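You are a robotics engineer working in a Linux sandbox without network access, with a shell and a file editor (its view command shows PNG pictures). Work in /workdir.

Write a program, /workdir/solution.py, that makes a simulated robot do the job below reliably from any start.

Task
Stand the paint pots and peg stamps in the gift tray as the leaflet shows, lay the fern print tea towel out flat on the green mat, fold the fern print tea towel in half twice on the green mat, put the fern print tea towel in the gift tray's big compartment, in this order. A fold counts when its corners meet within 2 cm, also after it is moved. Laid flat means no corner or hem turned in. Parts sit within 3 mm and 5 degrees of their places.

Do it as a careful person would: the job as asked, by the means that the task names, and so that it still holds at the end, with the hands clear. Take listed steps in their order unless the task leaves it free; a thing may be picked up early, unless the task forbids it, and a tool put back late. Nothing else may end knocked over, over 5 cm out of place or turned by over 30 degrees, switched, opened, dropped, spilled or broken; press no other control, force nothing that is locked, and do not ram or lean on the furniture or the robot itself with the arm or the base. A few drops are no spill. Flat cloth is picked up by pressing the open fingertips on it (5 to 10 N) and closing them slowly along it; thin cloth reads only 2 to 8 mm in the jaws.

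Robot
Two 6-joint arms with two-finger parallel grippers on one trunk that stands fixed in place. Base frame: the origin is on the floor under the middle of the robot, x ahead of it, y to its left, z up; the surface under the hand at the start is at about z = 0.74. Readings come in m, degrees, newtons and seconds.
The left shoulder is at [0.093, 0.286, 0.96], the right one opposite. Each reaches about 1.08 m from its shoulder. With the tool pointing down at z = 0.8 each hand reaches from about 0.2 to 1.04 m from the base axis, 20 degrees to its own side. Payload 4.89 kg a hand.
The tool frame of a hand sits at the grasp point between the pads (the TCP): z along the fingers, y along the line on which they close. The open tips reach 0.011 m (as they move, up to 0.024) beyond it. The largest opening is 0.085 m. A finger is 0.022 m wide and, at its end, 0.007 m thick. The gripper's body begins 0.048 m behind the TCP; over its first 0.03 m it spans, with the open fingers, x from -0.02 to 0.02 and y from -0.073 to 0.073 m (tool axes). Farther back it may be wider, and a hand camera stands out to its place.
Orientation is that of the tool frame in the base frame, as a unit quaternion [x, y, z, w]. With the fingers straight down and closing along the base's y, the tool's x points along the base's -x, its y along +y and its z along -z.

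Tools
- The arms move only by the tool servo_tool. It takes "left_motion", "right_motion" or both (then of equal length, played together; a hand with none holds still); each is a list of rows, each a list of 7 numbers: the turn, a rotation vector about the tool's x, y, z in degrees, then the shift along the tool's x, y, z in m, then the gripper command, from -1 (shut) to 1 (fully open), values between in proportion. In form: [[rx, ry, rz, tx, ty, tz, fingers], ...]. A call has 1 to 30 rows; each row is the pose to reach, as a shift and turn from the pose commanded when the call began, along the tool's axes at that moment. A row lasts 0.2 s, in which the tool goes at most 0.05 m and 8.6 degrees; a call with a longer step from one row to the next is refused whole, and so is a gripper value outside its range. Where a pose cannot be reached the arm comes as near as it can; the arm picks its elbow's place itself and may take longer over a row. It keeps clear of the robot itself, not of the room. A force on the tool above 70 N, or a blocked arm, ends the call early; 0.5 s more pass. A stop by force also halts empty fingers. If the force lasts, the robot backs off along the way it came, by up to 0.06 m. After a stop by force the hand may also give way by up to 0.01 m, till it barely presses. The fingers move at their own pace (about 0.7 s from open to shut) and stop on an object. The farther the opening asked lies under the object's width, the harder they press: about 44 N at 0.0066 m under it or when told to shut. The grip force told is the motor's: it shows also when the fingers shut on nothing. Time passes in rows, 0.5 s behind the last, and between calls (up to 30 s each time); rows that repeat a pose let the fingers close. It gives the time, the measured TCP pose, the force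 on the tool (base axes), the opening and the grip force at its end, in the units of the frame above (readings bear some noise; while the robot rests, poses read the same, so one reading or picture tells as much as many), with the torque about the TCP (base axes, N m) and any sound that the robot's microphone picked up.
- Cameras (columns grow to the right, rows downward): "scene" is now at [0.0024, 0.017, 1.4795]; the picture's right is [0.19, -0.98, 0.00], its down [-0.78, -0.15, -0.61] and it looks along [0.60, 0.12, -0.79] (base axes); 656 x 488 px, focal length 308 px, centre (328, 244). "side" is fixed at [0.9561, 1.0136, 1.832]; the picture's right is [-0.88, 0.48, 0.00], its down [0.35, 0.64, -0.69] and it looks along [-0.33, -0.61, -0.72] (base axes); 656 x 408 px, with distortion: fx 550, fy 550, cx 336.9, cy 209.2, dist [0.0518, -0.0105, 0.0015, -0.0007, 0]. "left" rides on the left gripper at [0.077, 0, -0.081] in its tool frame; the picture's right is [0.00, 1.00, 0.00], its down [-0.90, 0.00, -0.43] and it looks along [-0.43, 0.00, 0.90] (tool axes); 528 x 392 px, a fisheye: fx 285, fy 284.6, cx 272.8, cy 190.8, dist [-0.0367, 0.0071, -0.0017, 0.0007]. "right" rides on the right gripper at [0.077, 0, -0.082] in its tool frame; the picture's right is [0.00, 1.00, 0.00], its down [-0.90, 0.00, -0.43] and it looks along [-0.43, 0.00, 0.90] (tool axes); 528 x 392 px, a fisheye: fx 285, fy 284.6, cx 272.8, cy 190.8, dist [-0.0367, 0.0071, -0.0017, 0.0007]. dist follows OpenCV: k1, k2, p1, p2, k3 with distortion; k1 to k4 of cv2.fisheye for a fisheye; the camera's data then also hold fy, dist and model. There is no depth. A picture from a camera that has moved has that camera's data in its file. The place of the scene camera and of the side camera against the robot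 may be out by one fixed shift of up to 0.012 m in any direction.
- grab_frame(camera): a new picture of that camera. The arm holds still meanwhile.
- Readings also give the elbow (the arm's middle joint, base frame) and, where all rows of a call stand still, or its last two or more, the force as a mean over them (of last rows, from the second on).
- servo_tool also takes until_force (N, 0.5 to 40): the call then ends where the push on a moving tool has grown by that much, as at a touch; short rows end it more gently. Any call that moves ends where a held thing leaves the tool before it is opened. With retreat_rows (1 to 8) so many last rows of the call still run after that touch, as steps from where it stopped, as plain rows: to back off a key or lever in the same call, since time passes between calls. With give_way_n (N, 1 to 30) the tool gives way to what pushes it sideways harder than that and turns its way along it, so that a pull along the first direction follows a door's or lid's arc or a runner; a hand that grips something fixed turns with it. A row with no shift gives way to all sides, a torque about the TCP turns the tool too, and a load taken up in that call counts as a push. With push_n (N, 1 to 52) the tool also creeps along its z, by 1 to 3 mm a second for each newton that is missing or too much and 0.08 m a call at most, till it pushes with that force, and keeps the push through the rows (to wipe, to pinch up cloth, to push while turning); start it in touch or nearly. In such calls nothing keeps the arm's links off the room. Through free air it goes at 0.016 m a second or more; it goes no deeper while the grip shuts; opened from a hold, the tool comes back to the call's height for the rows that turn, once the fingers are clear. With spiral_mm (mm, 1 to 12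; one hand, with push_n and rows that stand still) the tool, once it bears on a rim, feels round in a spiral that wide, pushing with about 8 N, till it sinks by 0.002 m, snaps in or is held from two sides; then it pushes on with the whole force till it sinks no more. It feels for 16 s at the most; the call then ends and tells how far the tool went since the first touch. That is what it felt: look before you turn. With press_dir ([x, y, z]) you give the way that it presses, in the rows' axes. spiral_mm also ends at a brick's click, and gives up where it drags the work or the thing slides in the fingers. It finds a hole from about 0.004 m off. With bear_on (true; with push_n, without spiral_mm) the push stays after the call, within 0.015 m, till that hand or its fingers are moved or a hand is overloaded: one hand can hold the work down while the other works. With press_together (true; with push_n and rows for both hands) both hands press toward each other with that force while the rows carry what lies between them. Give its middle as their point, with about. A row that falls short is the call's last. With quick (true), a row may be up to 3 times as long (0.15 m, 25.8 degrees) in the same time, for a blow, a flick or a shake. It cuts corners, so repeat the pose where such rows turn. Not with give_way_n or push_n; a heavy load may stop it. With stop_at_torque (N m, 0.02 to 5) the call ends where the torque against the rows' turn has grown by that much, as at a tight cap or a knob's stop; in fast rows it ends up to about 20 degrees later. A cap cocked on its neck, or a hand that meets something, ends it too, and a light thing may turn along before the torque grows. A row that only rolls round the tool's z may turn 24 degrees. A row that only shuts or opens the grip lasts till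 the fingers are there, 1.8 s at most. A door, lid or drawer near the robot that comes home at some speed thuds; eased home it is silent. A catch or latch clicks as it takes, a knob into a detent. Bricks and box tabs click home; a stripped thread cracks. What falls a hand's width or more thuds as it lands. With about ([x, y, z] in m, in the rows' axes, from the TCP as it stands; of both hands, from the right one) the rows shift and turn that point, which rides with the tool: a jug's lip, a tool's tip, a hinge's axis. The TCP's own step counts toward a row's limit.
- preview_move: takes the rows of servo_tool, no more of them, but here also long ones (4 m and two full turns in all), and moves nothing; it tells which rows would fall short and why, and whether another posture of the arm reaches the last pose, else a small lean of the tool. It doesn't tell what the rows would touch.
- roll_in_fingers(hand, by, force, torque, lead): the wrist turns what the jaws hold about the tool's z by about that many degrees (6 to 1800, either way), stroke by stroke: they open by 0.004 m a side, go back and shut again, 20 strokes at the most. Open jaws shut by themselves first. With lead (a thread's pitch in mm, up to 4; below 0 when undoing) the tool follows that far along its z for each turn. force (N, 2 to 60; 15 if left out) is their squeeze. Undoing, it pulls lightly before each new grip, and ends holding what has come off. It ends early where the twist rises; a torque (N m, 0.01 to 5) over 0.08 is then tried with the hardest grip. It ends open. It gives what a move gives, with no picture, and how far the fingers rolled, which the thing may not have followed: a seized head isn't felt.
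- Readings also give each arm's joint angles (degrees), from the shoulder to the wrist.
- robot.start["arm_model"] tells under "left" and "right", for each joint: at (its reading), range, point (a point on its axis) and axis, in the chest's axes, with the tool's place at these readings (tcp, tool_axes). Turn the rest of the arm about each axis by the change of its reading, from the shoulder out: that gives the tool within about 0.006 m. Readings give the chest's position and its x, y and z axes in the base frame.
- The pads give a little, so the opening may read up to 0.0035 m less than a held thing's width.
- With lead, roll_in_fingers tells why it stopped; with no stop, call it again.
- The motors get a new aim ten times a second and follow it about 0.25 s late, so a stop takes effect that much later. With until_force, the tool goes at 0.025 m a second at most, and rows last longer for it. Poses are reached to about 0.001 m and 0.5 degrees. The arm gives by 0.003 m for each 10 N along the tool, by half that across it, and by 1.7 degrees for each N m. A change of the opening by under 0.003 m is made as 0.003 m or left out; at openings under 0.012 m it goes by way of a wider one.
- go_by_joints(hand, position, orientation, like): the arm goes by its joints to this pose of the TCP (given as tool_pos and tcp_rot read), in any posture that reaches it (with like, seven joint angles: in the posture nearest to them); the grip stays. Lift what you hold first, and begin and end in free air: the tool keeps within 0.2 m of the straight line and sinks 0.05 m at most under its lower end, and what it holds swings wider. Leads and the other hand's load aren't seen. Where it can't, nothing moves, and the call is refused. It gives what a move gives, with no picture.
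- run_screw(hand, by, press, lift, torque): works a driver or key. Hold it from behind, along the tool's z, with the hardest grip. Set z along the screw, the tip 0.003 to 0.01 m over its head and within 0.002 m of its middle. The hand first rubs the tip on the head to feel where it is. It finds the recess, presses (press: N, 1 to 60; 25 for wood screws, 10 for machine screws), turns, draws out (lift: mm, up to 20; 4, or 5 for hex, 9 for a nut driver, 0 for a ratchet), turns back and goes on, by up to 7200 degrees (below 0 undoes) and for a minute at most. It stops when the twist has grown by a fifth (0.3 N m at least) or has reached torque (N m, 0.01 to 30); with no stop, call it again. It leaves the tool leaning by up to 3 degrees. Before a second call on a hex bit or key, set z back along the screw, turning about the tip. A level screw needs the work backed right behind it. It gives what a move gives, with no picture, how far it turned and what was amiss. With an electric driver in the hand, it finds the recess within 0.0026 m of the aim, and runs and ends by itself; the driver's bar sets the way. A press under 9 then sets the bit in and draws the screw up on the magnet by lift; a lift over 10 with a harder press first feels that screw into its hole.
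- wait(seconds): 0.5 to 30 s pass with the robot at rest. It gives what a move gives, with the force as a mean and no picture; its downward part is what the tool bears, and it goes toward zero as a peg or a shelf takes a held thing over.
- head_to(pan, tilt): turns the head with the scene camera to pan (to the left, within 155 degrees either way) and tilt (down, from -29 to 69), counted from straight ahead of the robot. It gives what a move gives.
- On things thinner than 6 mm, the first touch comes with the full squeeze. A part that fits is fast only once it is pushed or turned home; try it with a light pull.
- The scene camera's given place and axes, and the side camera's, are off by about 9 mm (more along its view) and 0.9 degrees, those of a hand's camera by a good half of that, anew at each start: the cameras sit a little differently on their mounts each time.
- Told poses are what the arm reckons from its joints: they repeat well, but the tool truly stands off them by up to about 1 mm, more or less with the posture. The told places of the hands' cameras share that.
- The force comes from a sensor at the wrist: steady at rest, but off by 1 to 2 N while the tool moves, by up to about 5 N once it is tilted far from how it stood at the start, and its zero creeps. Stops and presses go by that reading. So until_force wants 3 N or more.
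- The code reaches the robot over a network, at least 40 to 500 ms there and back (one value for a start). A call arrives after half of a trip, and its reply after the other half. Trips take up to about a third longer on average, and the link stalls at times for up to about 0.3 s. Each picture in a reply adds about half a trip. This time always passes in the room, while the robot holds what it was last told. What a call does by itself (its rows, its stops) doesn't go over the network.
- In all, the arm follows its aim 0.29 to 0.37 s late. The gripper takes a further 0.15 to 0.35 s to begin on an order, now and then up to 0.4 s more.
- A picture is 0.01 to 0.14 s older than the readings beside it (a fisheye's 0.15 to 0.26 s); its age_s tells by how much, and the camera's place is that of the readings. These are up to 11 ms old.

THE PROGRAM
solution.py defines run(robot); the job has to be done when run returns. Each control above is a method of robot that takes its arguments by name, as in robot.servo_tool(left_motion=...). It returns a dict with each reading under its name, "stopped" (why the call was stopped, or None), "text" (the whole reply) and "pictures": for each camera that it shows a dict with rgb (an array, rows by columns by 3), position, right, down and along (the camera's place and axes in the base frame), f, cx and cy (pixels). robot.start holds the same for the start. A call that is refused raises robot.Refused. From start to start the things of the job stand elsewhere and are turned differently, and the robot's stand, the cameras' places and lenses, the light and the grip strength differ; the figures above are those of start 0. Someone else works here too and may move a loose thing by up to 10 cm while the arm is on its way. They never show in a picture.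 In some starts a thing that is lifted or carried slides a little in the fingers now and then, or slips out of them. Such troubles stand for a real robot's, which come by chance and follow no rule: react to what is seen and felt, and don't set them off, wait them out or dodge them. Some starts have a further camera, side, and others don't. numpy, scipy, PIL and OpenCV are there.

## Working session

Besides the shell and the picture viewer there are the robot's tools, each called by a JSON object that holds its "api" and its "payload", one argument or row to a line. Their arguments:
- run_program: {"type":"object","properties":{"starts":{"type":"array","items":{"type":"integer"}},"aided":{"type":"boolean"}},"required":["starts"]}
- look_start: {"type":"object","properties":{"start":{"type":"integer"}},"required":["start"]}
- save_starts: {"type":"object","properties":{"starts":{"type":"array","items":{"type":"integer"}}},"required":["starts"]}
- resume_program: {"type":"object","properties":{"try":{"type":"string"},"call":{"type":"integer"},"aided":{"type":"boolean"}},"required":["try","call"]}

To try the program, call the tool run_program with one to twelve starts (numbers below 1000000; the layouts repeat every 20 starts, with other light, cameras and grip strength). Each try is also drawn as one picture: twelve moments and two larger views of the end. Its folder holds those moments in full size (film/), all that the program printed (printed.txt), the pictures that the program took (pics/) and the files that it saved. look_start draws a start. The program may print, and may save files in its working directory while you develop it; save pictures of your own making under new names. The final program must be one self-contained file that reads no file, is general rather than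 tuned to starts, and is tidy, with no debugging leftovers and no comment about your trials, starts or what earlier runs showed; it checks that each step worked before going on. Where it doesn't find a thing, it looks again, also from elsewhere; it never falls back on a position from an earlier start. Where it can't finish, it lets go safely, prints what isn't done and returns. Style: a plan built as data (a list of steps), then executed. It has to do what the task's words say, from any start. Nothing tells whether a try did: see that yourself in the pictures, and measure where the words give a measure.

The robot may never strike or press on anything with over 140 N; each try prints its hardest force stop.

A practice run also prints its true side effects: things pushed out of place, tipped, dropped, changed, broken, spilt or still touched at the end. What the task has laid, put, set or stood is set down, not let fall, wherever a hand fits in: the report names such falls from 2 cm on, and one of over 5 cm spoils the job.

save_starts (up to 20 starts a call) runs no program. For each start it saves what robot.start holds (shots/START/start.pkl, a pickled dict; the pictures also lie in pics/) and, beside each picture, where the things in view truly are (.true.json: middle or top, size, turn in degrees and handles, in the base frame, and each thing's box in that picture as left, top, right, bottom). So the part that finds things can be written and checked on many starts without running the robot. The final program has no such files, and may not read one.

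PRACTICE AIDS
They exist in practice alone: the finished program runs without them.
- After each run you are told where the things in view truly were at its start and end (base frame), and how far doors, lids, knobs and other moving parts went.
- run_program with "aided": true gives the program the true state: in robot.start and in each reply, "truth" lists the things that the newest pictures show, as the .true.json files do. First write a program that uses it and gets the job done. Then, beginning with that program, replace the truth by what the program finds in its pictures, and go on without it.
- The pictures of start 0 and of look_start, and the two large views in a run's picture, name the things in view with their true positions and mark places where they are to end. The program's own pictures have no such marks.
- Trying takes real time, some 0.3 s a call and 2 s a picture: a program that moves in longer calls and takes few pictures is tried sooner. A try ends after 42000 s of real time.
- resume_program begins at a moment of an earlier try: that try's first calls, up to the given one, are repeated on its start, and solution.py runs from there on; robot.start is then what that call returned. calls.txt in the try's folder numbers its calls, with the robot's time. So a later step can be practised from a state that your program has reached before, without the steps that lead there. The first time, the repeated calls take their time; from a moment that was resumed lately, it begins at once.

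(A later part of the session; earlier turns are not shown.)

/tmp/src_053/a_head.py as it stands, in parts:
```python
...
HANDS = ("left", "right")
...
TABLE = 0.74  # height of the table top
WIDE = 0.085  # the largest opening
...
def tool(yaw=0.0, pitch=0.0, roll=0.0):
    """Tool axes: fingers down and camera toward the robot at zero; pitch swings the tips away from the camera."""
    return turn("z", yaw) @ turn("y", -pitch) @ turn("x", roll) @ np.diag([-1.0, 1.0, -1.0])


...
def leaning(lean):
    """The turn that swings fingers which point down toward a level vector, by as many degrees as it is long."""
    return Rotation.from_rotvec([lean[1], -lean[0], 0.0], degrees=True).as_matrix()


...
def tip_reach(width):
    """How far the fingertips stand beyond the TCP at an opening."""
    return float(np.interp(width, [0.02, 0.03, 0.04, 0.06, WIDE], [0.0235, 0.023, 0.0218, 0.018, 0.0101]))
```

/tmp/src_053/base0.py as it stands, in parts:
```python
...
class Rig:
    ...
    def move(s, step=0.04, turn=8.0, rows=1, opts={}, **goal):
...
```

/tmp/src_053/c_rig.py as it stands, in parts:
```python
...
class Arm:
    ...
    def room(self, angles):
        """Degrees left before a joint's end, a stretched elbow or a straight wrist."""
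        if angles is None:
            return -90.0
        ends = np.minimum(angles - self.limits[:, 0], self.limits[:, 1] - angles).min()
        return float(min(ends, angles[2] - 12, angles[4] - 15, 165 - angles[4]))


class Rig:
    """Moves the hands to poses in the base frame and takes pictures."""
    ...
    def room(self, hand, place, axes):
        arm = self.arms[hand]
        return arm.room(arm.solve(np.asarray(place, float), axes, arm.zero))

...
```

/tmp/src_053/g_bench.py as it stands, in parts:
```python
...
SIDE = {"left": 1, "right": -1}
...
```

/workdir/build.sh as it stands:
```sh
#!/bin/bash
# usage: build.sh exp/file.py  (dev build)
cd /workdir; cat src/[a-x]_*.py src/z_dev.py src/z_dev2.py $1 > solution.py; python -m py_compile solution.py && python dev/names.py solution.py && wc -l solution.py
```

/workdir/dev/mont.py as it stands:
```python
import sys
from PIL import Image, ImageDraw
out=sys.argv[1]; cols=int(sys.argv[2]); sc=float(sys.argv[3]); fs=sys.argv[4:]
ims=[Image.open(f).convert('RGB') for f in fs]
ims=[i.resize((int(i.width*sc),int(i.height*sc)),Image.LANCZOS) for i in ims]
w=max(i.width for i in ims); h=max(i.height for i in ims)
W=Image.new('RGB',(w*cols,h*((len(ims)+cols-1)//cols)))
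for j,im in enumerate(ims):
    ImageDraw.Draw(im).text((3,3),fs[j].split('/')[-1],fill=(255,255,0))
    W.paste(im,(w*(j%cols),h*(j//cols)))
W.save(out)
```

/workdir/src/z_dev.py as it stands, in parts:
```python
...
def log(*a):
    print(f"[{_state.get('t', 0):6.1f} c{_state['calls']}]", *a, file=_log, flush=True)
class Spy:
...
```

View /workdir/dev/m.png

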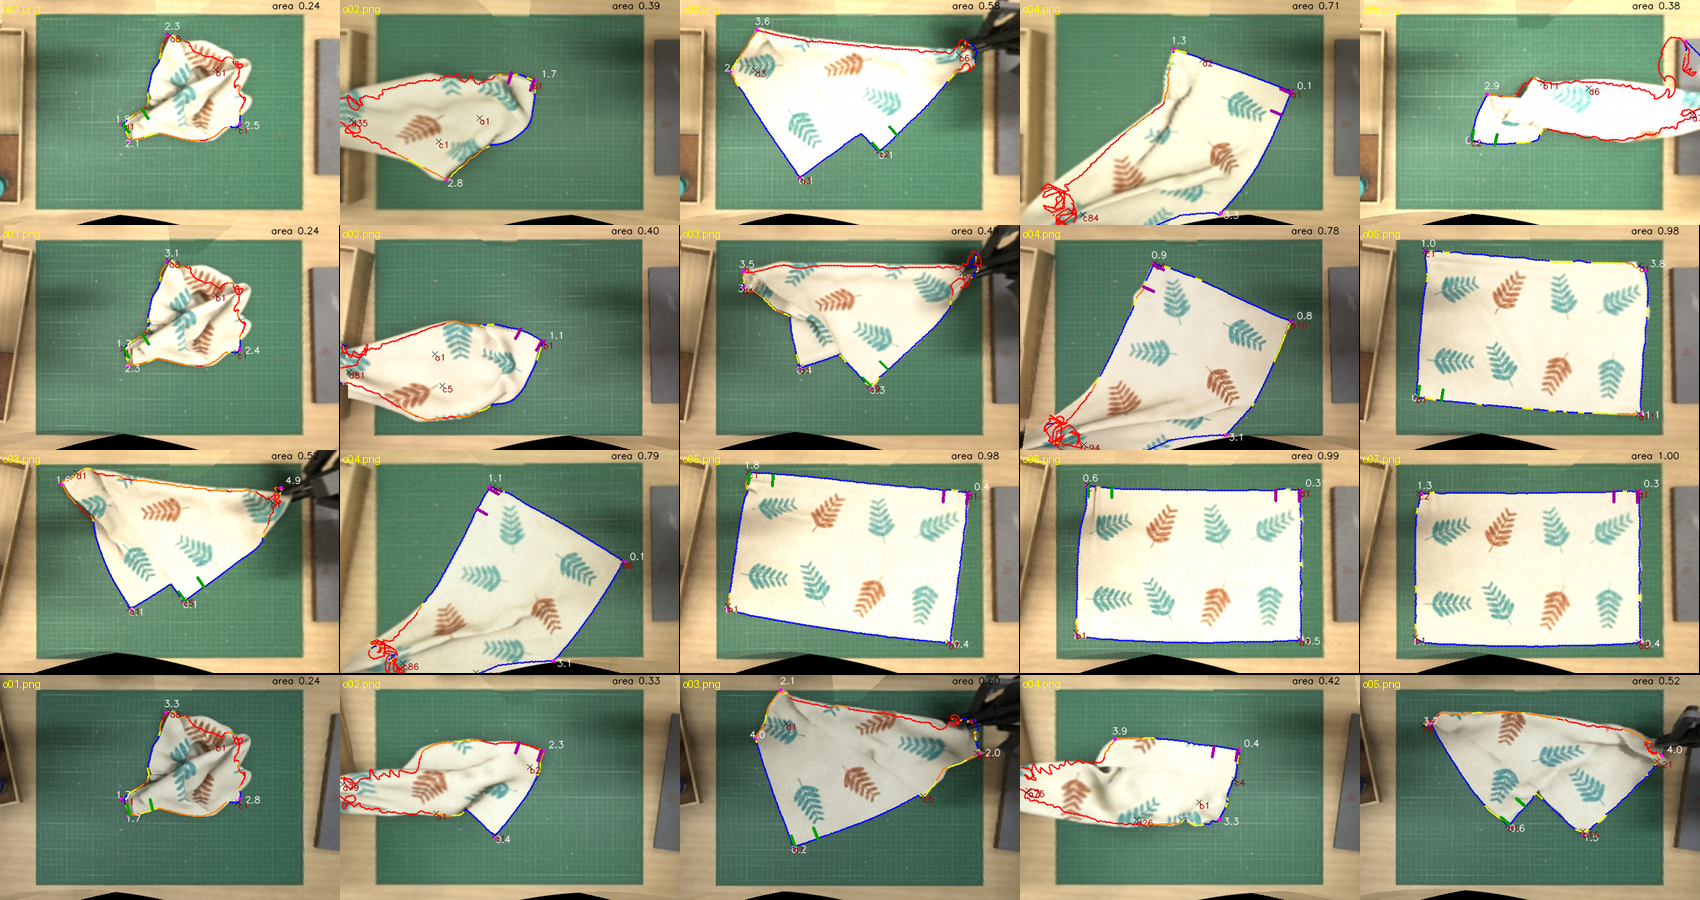

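```bash
cd /workdir && python dev/mont.py dev/m.png 5 0.62 runs/053_start34/o{07,09,11,13,16}.png runs/053_start23/o{09,11,13,32,35}.png runs/053_start29/o{08,11,13,16,30}.png runs/053_start39/o{06,09,11,13,15}.png
```

```text
(no output)
```

View /workdir/dev/m.png

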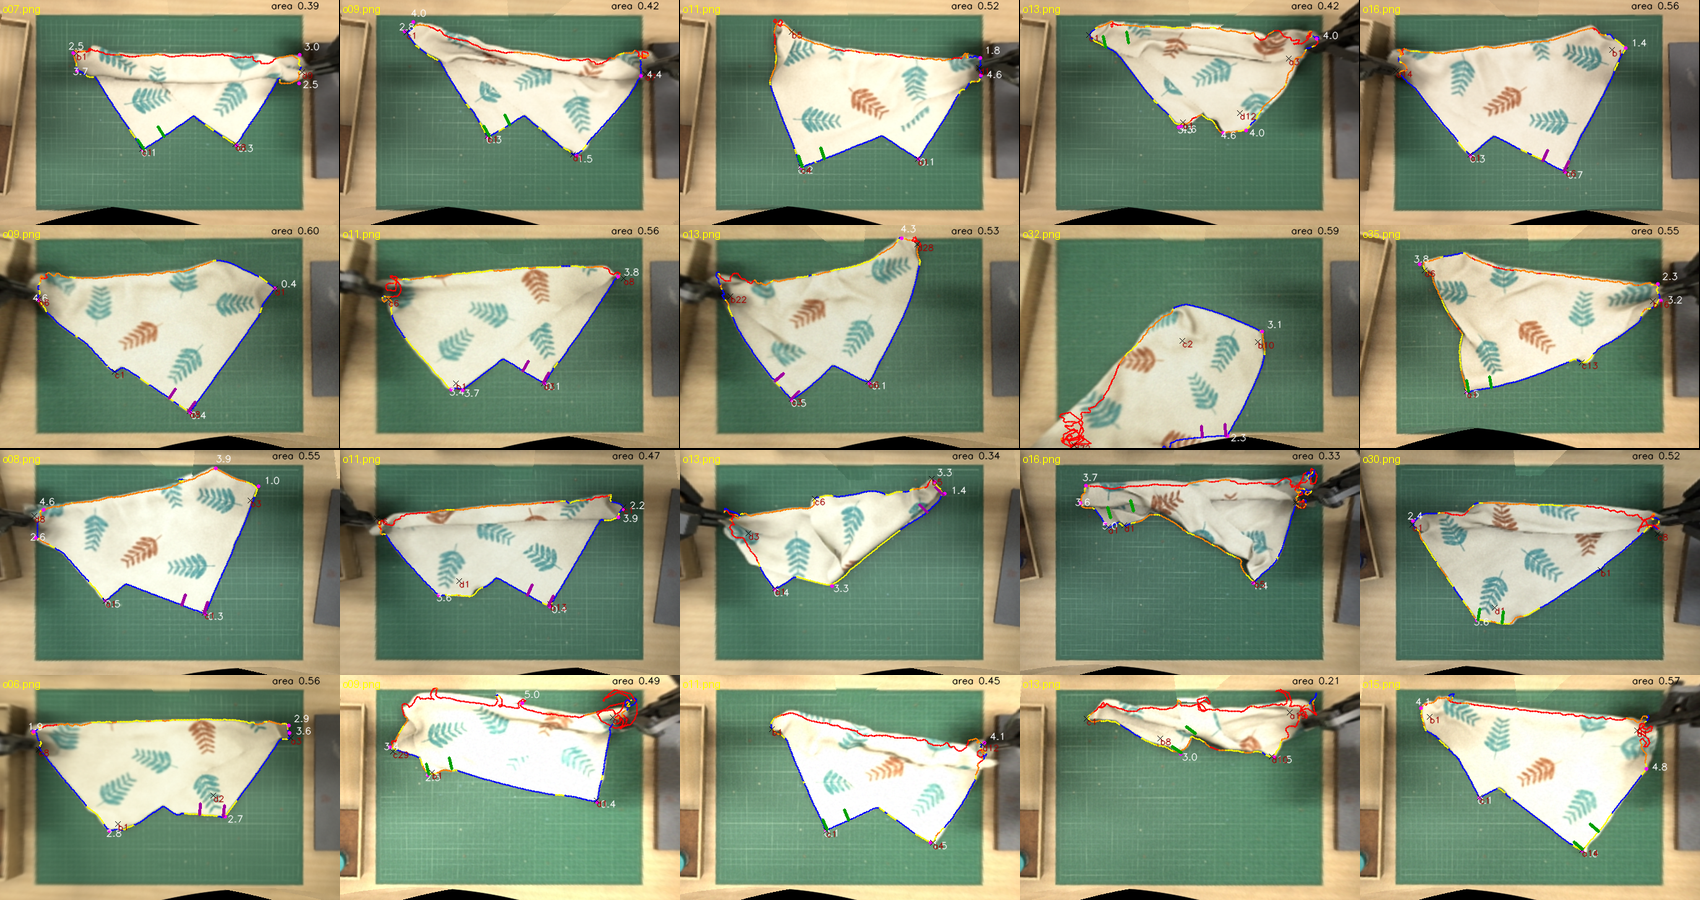

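```bash
cd /workdir && cat exp/pv.py; cat exp/full.py; cat src/g_bench.py | sed -n 1,89p; sed -n 60,88p src/a_head.py
```

```text
def rows_to(rig, hand, poses):
    origin, frame = rig.aim[hand]
    return [np.r_[Rotation.from_matrix(frame.T @ axes).as_rotvec(degrees=True), frame.T @ (place - origin), np.clip(2 * opening / WIDE - 1, -1, 1)].tolist() for place, axes, opening in poses]
@guarded
def run(robot):
    spy = Spy(robot); rig = Rig(spy); first = True
    for xe in (0.345, 0.395, 0.445, 0.545):
        def jaw(hand, tilt, yaw, splay, out, height, opening, y0=0.0):
            s = SIDE[hand]; axes = turn('z', -s * yaw) @ leaning([tilt, 0]) @ tool(-90 * s, splay); under = -axes[:, 1] * np.sign(axes[2, 1])
            return np.array([xe - out, y0 + s * 0.06, TABLE + height]) - under * opening / 2 - tip_reach(opening) * axes[:, 2], axes, opening
        rig.move(**{h: (jaw(h, 10, 0, 8, 0.03, 0.2, 0.075)[0] + [0, 0.1 * SIDE[h], 0], *jaw(h, 10, 0, 8, 0.03, 0.2, 0.075)[1:]) for h in HANDS})
        r = rig.move(**{h: jaw(h, 10, 0, 8, 0.03, 0.12, 0.075) for h in HANDS})
        for yaw, splay in ((0, 0), (0, 10), (0, 20), (30, 0), (50, 0), (70, 0), (90, 0)):
            line = []
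            for tilt in (25, 30, 35, 40, 45, 50):
                rep = robot.preview_move(**{h + '_motion': rows_to(rig, h, [jaw(h, tilt, yaw, splay, 0.03, 0.06, 0.075), jaw(h, tilt, yaw, splay, 0.035, -0.025, 0.075), jaw(h, tilt, yaw, splay, 0.004, 0.003, 0.075)]) for h in HANDS})
                if first or (tilt == 50 and yaw == 0 and splay == 10): log({k: v for k, v in rep.items() if k not in ('pictures', 'truth')}); first = False
                line.append(rep['text'])
            _json.dump(line, open(f'pv_{xe}_{yaw}_{splay}.json', 'w'))
trace(Packer, 'search', 'hover', 'pass_on', 'turn_over', 'insert', 'sight_hole', 'is_seated', 'seating', 'review')
trace(Spreader, 'hang', 'lay_by_diagonal', 'lay_by_short_hem', 'lay_by_long_hem')
_flat = Spreader.is_flat
def _spy_flat(self, o):
    r = _flat(self, o)
    if o.area > 0.85 * LONG * SHORT: log('   flat?', r, o.sides() * 1000, o.gaps() * 1000)
    return r
Spreader.is_flat = _spy_flat
_torque = Rig.torque
def _spy_torque(self, hand, lever):
    r = _torque(self, hand, lever); log('   torque', r * 1000, self.reading[hand + '_wrist_force'], self.pose(hand)[0] * 1000); return r
Rig.torque = _spy_torque
_found = Packer.find_packed
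def _spy_found(self):
    r = _found(self); t = TRUTH.get('gift tray'); tray = self.bench.tray
    log('FOUND', len(r), [round(distance(s, tray.hole(n)) * 1000, 1) for n, s in r.items()], ((tray.centre - t['centre'][:2]) * 1000, round(wrap(tray.yaw - t['yaw']), 1)) if t else '')
    if t: log('PARTS', [(round(distance(true_of(n)['centre'][:2], Tray(t['centre'][:2], t['yaw']).hole(n)) * 1000), true_of(n)['tilt'], round(true_of(n)['foot_top_z'][0] * 1000 - 746)) for n in HOLES])
    return r
Packer.find_packed = _spy_found
_settle = Folder.settle
def _spy_settle(self, is_neat):
    try: _settle(self, is_neat)
    finally: o = self.cloth.outline; log('FOLD', fold_truth(), o.sides() * 1000, o.gaps() * 1000, is_neat(o))
Folder.settle = _spy_settle
_scoop = Cloth.scoop
def _spy_scoop(self, hand, *a):
    try: _scoop(self, hand, *a)
    finally: log('SCOOP', self.rig.width(hand), 'tilt %.0f' % np.degrees(np.arccos(min(1, -self.rig.aim[hand][1][2, 2]))))
Cloth.scoop = _spy_scoop
_stowed = is_stowed
def is_stowed(points):
    r = _stowed(points)
    log('STOWED', r, fold_truth(), len(points) and ((points - COMPARTMENT).min(0) * 1000, (points - COMPARTMENT).max(0) * 1000), 'top', TRUTH.get('fern print tea towel', {}).get('top_z')); return r
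_make_plan = make_plan
def make_plan(bench, cloth):
    def logged(step):
        def action():
            log('STEP', step.what)
            try: step.action()
            except Trouble as e: log('FAILED', e); raise
        return step._replace(action=action)
    return [logged(s) for s in _make_plan(bench, cloth)]
_run = run
run = guarded(lambda robot: _run(Spy(robot)))
# ---------------------------------------------------------------- getting one's bearings

SIDE = {"left": 1, "right": -1}
OTHER = {"left": "right", "right": "left"}
CRUISE = TABLE + 0.15  # a height of the TCP that clears everything on the table


class Bench:
    """The robot at its table, and what it knows of the things on it."""

    def __init__(self, robot):
        self.rig = Rig(robot)
        self.mat = self.tray = None
        self.loose = {}
        self.packed = []

    def get_bearings(self):
        """Finds the mat, calibrates the hand cameras on its edges and finds the tray."""
        rig, views, mat = self.rig, {h: [] for h in HANDS}, None
        for ahead, aside in ((0.6, 0.33), (0.75, 0.22), (0.5, 0.22)):
            rig.move(rest=1, **{h: ([ahead, SIDE[h] * aside, 1.1], tool(0, -15), WIDE) for h in HANDS})
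            for hand in HANDS:
                views[hand].append(rig.picture(hand))
            mat = sight_mat(views["left"] + views["right"])
            if mat is not None and mat.half.min() > 0.16:
                break
        if mat is None:
            raise Trouble("the green mat isn't to be seen")
        for back, aside, height, yaw, pitch in ((0.06, 0.2, 0.24, 0, -15), (0.1, 0.22, 0.17, 80, -10), (0.1, 0.22, 0.17, -80, -10)):
            rig.move(rest=1, **{h: (at(mat.point([-back, SIDE[h] * aside]), TABLE + height), tool(SIDE[h] * yaw, pitch))
                                for h in HANDS})
            for hand in HANDS:
                views[hand].append(rig.picture(hand))
        for hand in HANDS:
            rig.balance[hand] = white_balance(views[hand], mat)
            for picture in views[hand]:
                picture.balance = rig.balance[hand]
        self.mat, rig.mount, misfit = calibrate(views, mat)
        if misfit > 1.0:
            raise Trouble("the hand cameras don't agree on the mat's edges")
        self.tray = sight_tray(views["left"], self.mat.point([0, 0.4]))

    def parking(self, hand):
        return at(self.mat.point([-0.1, SIDE[hand] * 0.42]), TABLE + 0.24), tool(0, -10)

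    def park(self, hand):
        place = self.rig.aim[hand][0]
        if distance(place, self.parking(hand)[0]) > 0.01 and self.rig.go(hand, (at(place, max(place[2], CRUISE)),), self.parking(hand)):
            self.rig.go(hand, self.parking(hand))

    def stand_back(self):
        for hand in HANDS:
            self.park(hand)

    def make_way(self, hand, spot):
        """Parks the other hand if it is near where this one is going."""
        if SIDE[hand] * (spot[1] - self.rig.aim[OTHER[hand]][0][1]) < 0.4:
            self.park(OTHER[hand])

    def travel(self, hand, place, axes, opening=None):
        """Takes a hand up, across and down to a pose."""
        self.make_way(hand, place)
        start, legs = self.rig.aim[hand][0], []
        if distance(start[:2], place[:2]) > 0.04:
            legs += [(at(start, CRUISE),)] * int(start[2] < CRUISE - 0.002)
            legs += [(at(place, CRUISE), axes, opening)] * int(place[2] < CRUISE - 0.002)
        return self.rig.go(hand, *legs, (place, axes, opening), rest=1)

    def look(self, hand, spot, height=0.26, opening=WIDE):
        """A picture from above a spot on the table, or from as near to it as the hand gets."""
        place, axes = at(np.asarray(spot, float) + [0.05, 0.0], TABLE + height), tool(0, -12)
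        for _ in range(12):
            if self.rig.room(hand, place, axes) > 4:
                break
            place = place + at(0.03 * unit(self.parking(hand)[0][:2] - place[:2]), 0.0)
        self.travel(hand, place, axes, opening)
        return self.rig.picture(hand)

    def let_go(self):
        """Sets down whatever the hands hold, opens them and lifts them clear."""
        rig = self.rig
        for hand in HANDS:
            if rig.width(hand) > rig.opening[hand] + 0.001 and rig.opening[hand] < 0.04:
                rig.go(hand, (at(rig.aim[hand][0], TABLE + 0.03),), step=0.005, until_force=5)
            if rig.opening[hand] < 0.05:
                rig.grip(hand, 0.052)
            rig.rise(hand, CRUISE)


    return float(np.degrees(np.arctan2(v[1], v[0])))


def direction(degrees):
    return np.array([np.cos(np.radians(degrees)), np.sin(np.radians(degrees))])


def left_of(v):
    return np.array([-v[1], v[0]])


def wrap(degrees, period=360.0):
    return (degrees + period / 2) % period - period / 2


def at(xy, z):
    xy = np.asarray(xy, float)[..., :2]
    return np.concatenate([xy, np.broadcast_to(z, xy.shape[:-1])[..., None]], -1)


def distance(a, b):
    return float(np.linalg.norm(np.asarray(a) - np.asarray(b)))


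def tip_reach(width):
    """How far the fingertips stand beyond the TCP at an opening."""
    return float(np.interp(width, [0.02, 0.03, 0.04, 0.06, WIDE], [0.0235, 0.023, 0.0218, 0.018, 0.0101]))
```

```bash
cd /workdir && cat > exp/pv2.py <<'E'
def rows_to(rig, hand, poses):
    origin, frame = rig.aim[hand]
    return [np.r_[Rotation.from_matrix(frame.T @ axes).as_rotvec(degrees=True), frame.T @ (place - origin), np.clip(2 * opening / WIDE - 1, -1, 1)].tolist() for place, axes, opening in poses]
@guarded
def run(robot):
    spy = Spy(robot); rig = Rig(spy)
    for xe in (0.345, 0.395, 0.445):
      for y0 in (-0.08, -0.03, 0.02, 0.07):
        def jaw(hand, tilt, out, height, opening):
            s = SIDE[hand]; axes = leaning([tilt, 0]) @ tool(-90 * s); under = -axes[:, 1] * np.sign(axes[2, 1])
            return np.array([xe - out, y0 + s * 0.2, TABLE + height]) - under * opening / 2 - tip_reach(opening) * axes[:, 2], axes, opening
        r = rig.move(**{h: jaw(h, 10, 0.0, 0.15, 0.07) for h in HANDS})
        line = []
        for tilt in (20, 26, 32, 38):
            rep = robot.preview_move(**{h + '_motion': rows_to(rig, h, [jaw(h, tilt, 0.03, 0.1, 0.07), jaw(h, tilt, 0.035, -0.028, 0.07), jaw(h, tilt, 0.004, 0.003, 0.07)]) for h in HANDS})
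            line.append(rep['text'][:230].replace('\n', ' '))
        log(xe, y0, r, [[round(rig.room(h, *jaw(h, t, 0.035, -0.028, 0.07)[:2])) for h in HANDS] for t in (26, 38)], line)
E
./build.sh exp/pv2.py
```

```text
ATTR? outline min 545
2223 solution.py
```

{"api": "run_program", "payload": {
  "starts": [0]
}}

```text
start 0: the program ran to its end; ended at 29 s after 60 calls; force stops 0; side effects: none; picture: runs/064_start0/film.png
truly, at the start (base frame, m): gift tray middle [0.612, 0.49, 0.754], turned -98.0 degrees; teal fabric paint pot middle [0.612, -0.24, 0.771], turned -87.0 degrees; yellow fabric paint pot middle [0.47, -0.307, 0.771], turned 51.0 degrees; pink fabric paint pot middle [0.711, -0.329, 0.771], turned -5.0 degrees; blue fabric paint pot middle [0.679, -0.273, 0.771], turned -115.0 degrees; green peg stamp middle [0.555, -0.323, 0.771], turned 93.0 degrees; red peg stamp middle [0.611, -0.309, 0.771], turned 152.0 degrees; black peg stamp middle [0.55, -0.244, 0.771], turned 173.0 degrees; fern print tea towel middle [0.574, -0.001, 0.761], its own corners [[0.685, 0.059, 0.75], [0.612, -0.033, 0.741], [0.479, -0.048, 0.741], [0.48, 0.116, 0.744]], 24% lying open; green mat top [0.575, 0.07, 0.74], turned -90.0 degrees; gift tray's big compartment top [0.552, 0.498, 0.745], turned -98.0 degrees; small parts board middle [0.584, -0.282, 0.744], turned -87.0 degrees; gift set leaflet middle [0.902, 0.068, 0.873], turned -89.0 degrees
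truly, at the end (base frame, m): gift tray middle [0.612, 0.49, 0.754], turned -98.0 degrees; teal fabric paint pot middle [0.612, -0.24, 0.771], turned -87.0 degrees; yellow fabric paint pot middle [0.47, -0.307, 0.771], turned 51.0 degrees; pink fabric paint pot middle [0.711, -0.329, 0.771], turned -5.0 degrees; blue fabric paint pot middle [0.679, -0.273, 0.771], turned -115.0 degrees; green peg stamp middle [0.555, -0.323, 0.771], turned 93.0 degrees; red peg stamp middle [0.611, -0.309, 0.771], turned 152.0 degrees; black peg stamp middle [0.55, -0.244, 0.771], turned 173.0 degrees; fern print tea towel middle [0.574, -0.001, 0.761], its own corners [[0.685, 0.059, 0.75], [0.612, -0.033, 0.741], [0.479, -0.048, 0.741], [0.48, 0.116, 0.744]], 24% lying open; green mat top [0.575, 0.07, 0.74], turned -90.0 degrees; gift tray's big compartment top [0.552, 0.498, 0.745], turned -98.0 degrees; small parts board middle [0.584, -0.282, 0.744], turned -87.0 degrees
t 28.1 real 31
```

```bash
cd /workdir && d=$(ls -d runs/* | tail -1); head -1 $d/log.txt | cut -c1-1000; python - $d <<'E'
import sys,re
for l in open(sys.argv[1]+'/log.txt'):
    if '[[' in l:
        a,b=l.split(']] ',1); print(a[:70], [ ('ok' if 'short' not in t.split('reach')[0] and 'fall' not in t else 'X') for t in eval(b)])
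E
```

```text
[   3.2 c1] 0.345 -0.08 None [[16, -3], [15, -19]] ["right hand would fall short: row 2, 3 (row 2: the arm would meet the robot's body; short by 0.129 m and 0.0 degrees; no clear posture reaches the last pose from here; it does with the tool turned by [0.0, -15.0, 0.0] degrees about", "right hand would fall short: row 1, 2, 3 (row 1: the arm would meet the robot's body; short by 0.014 m and 4.0 degrees; another posture of the arm reaches the last pose)", "right hand would fall short: row 1, 2, 3 (row 1: the arm would meet the robot's body; short by 0.021 m and 8.0 degrees; another posture of the arm reaches the last pose)", "right hand would fall short: row 1, 2, 3 (row 1: the arm would meet the robot's body; short by 0.028 m and 14.0 degrees; another posture of the arm reaches the last pose)"]
[   3.2 c1] 0.345 -0.08 None [[16, -3], [15, -19 ['X', 'X', 'X', 'X']
[   5.3 c2] 0.345 -0.03 None [[9, 2], [8, 2 ['X', 'X', 'X', 'X']
[   7.7 c3] 0.345 0.02 None [[3, 8], [3, 7 ['X', 'X', 'X', 'X']
[   9.8 c4] 0.345 0.07 None [[-2, 15], [-12, 14 ['X', 'X', 'X', 'X']
[  12.6 c5] 0.395 -0.08 None [[20, 3], [19, 1 ['ok', 'X', 'X', 'X']
[  14.7 c6] 0.395 -0.03 None [[14, 8], [13, 6 ['ok', 'ok', 'ok', 'X']
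[  16.9 c7] 0.395 0.02 None [[9, 13], [7, 11 ['ok', 'ok', 'ok', 'X']
[  19.0 c8] 0.395 0.07 None [[4, 19], [2, 17 ['ok', 'X', 'X', 'X']
[  21.6 c9] 0.445 -0.08 None [[25, 10], [23, 7 ['ok', 'ok', 'ok', 'X']
[  23.8 c10] 0.445 -0.03 None [[20, 14], [17, 12 ['ok', 'ok', 'ok', 'ok']
[  26.0 c11] 0.445 0.02 None [[15, 19], [12, 16 ['ok', 'ok', 'ok', 'ok']
[  28.1 c12] 0.445 0.07 None [[11, 24], [8, 22 ['ok', 'ok', 'ok', 'X']
```

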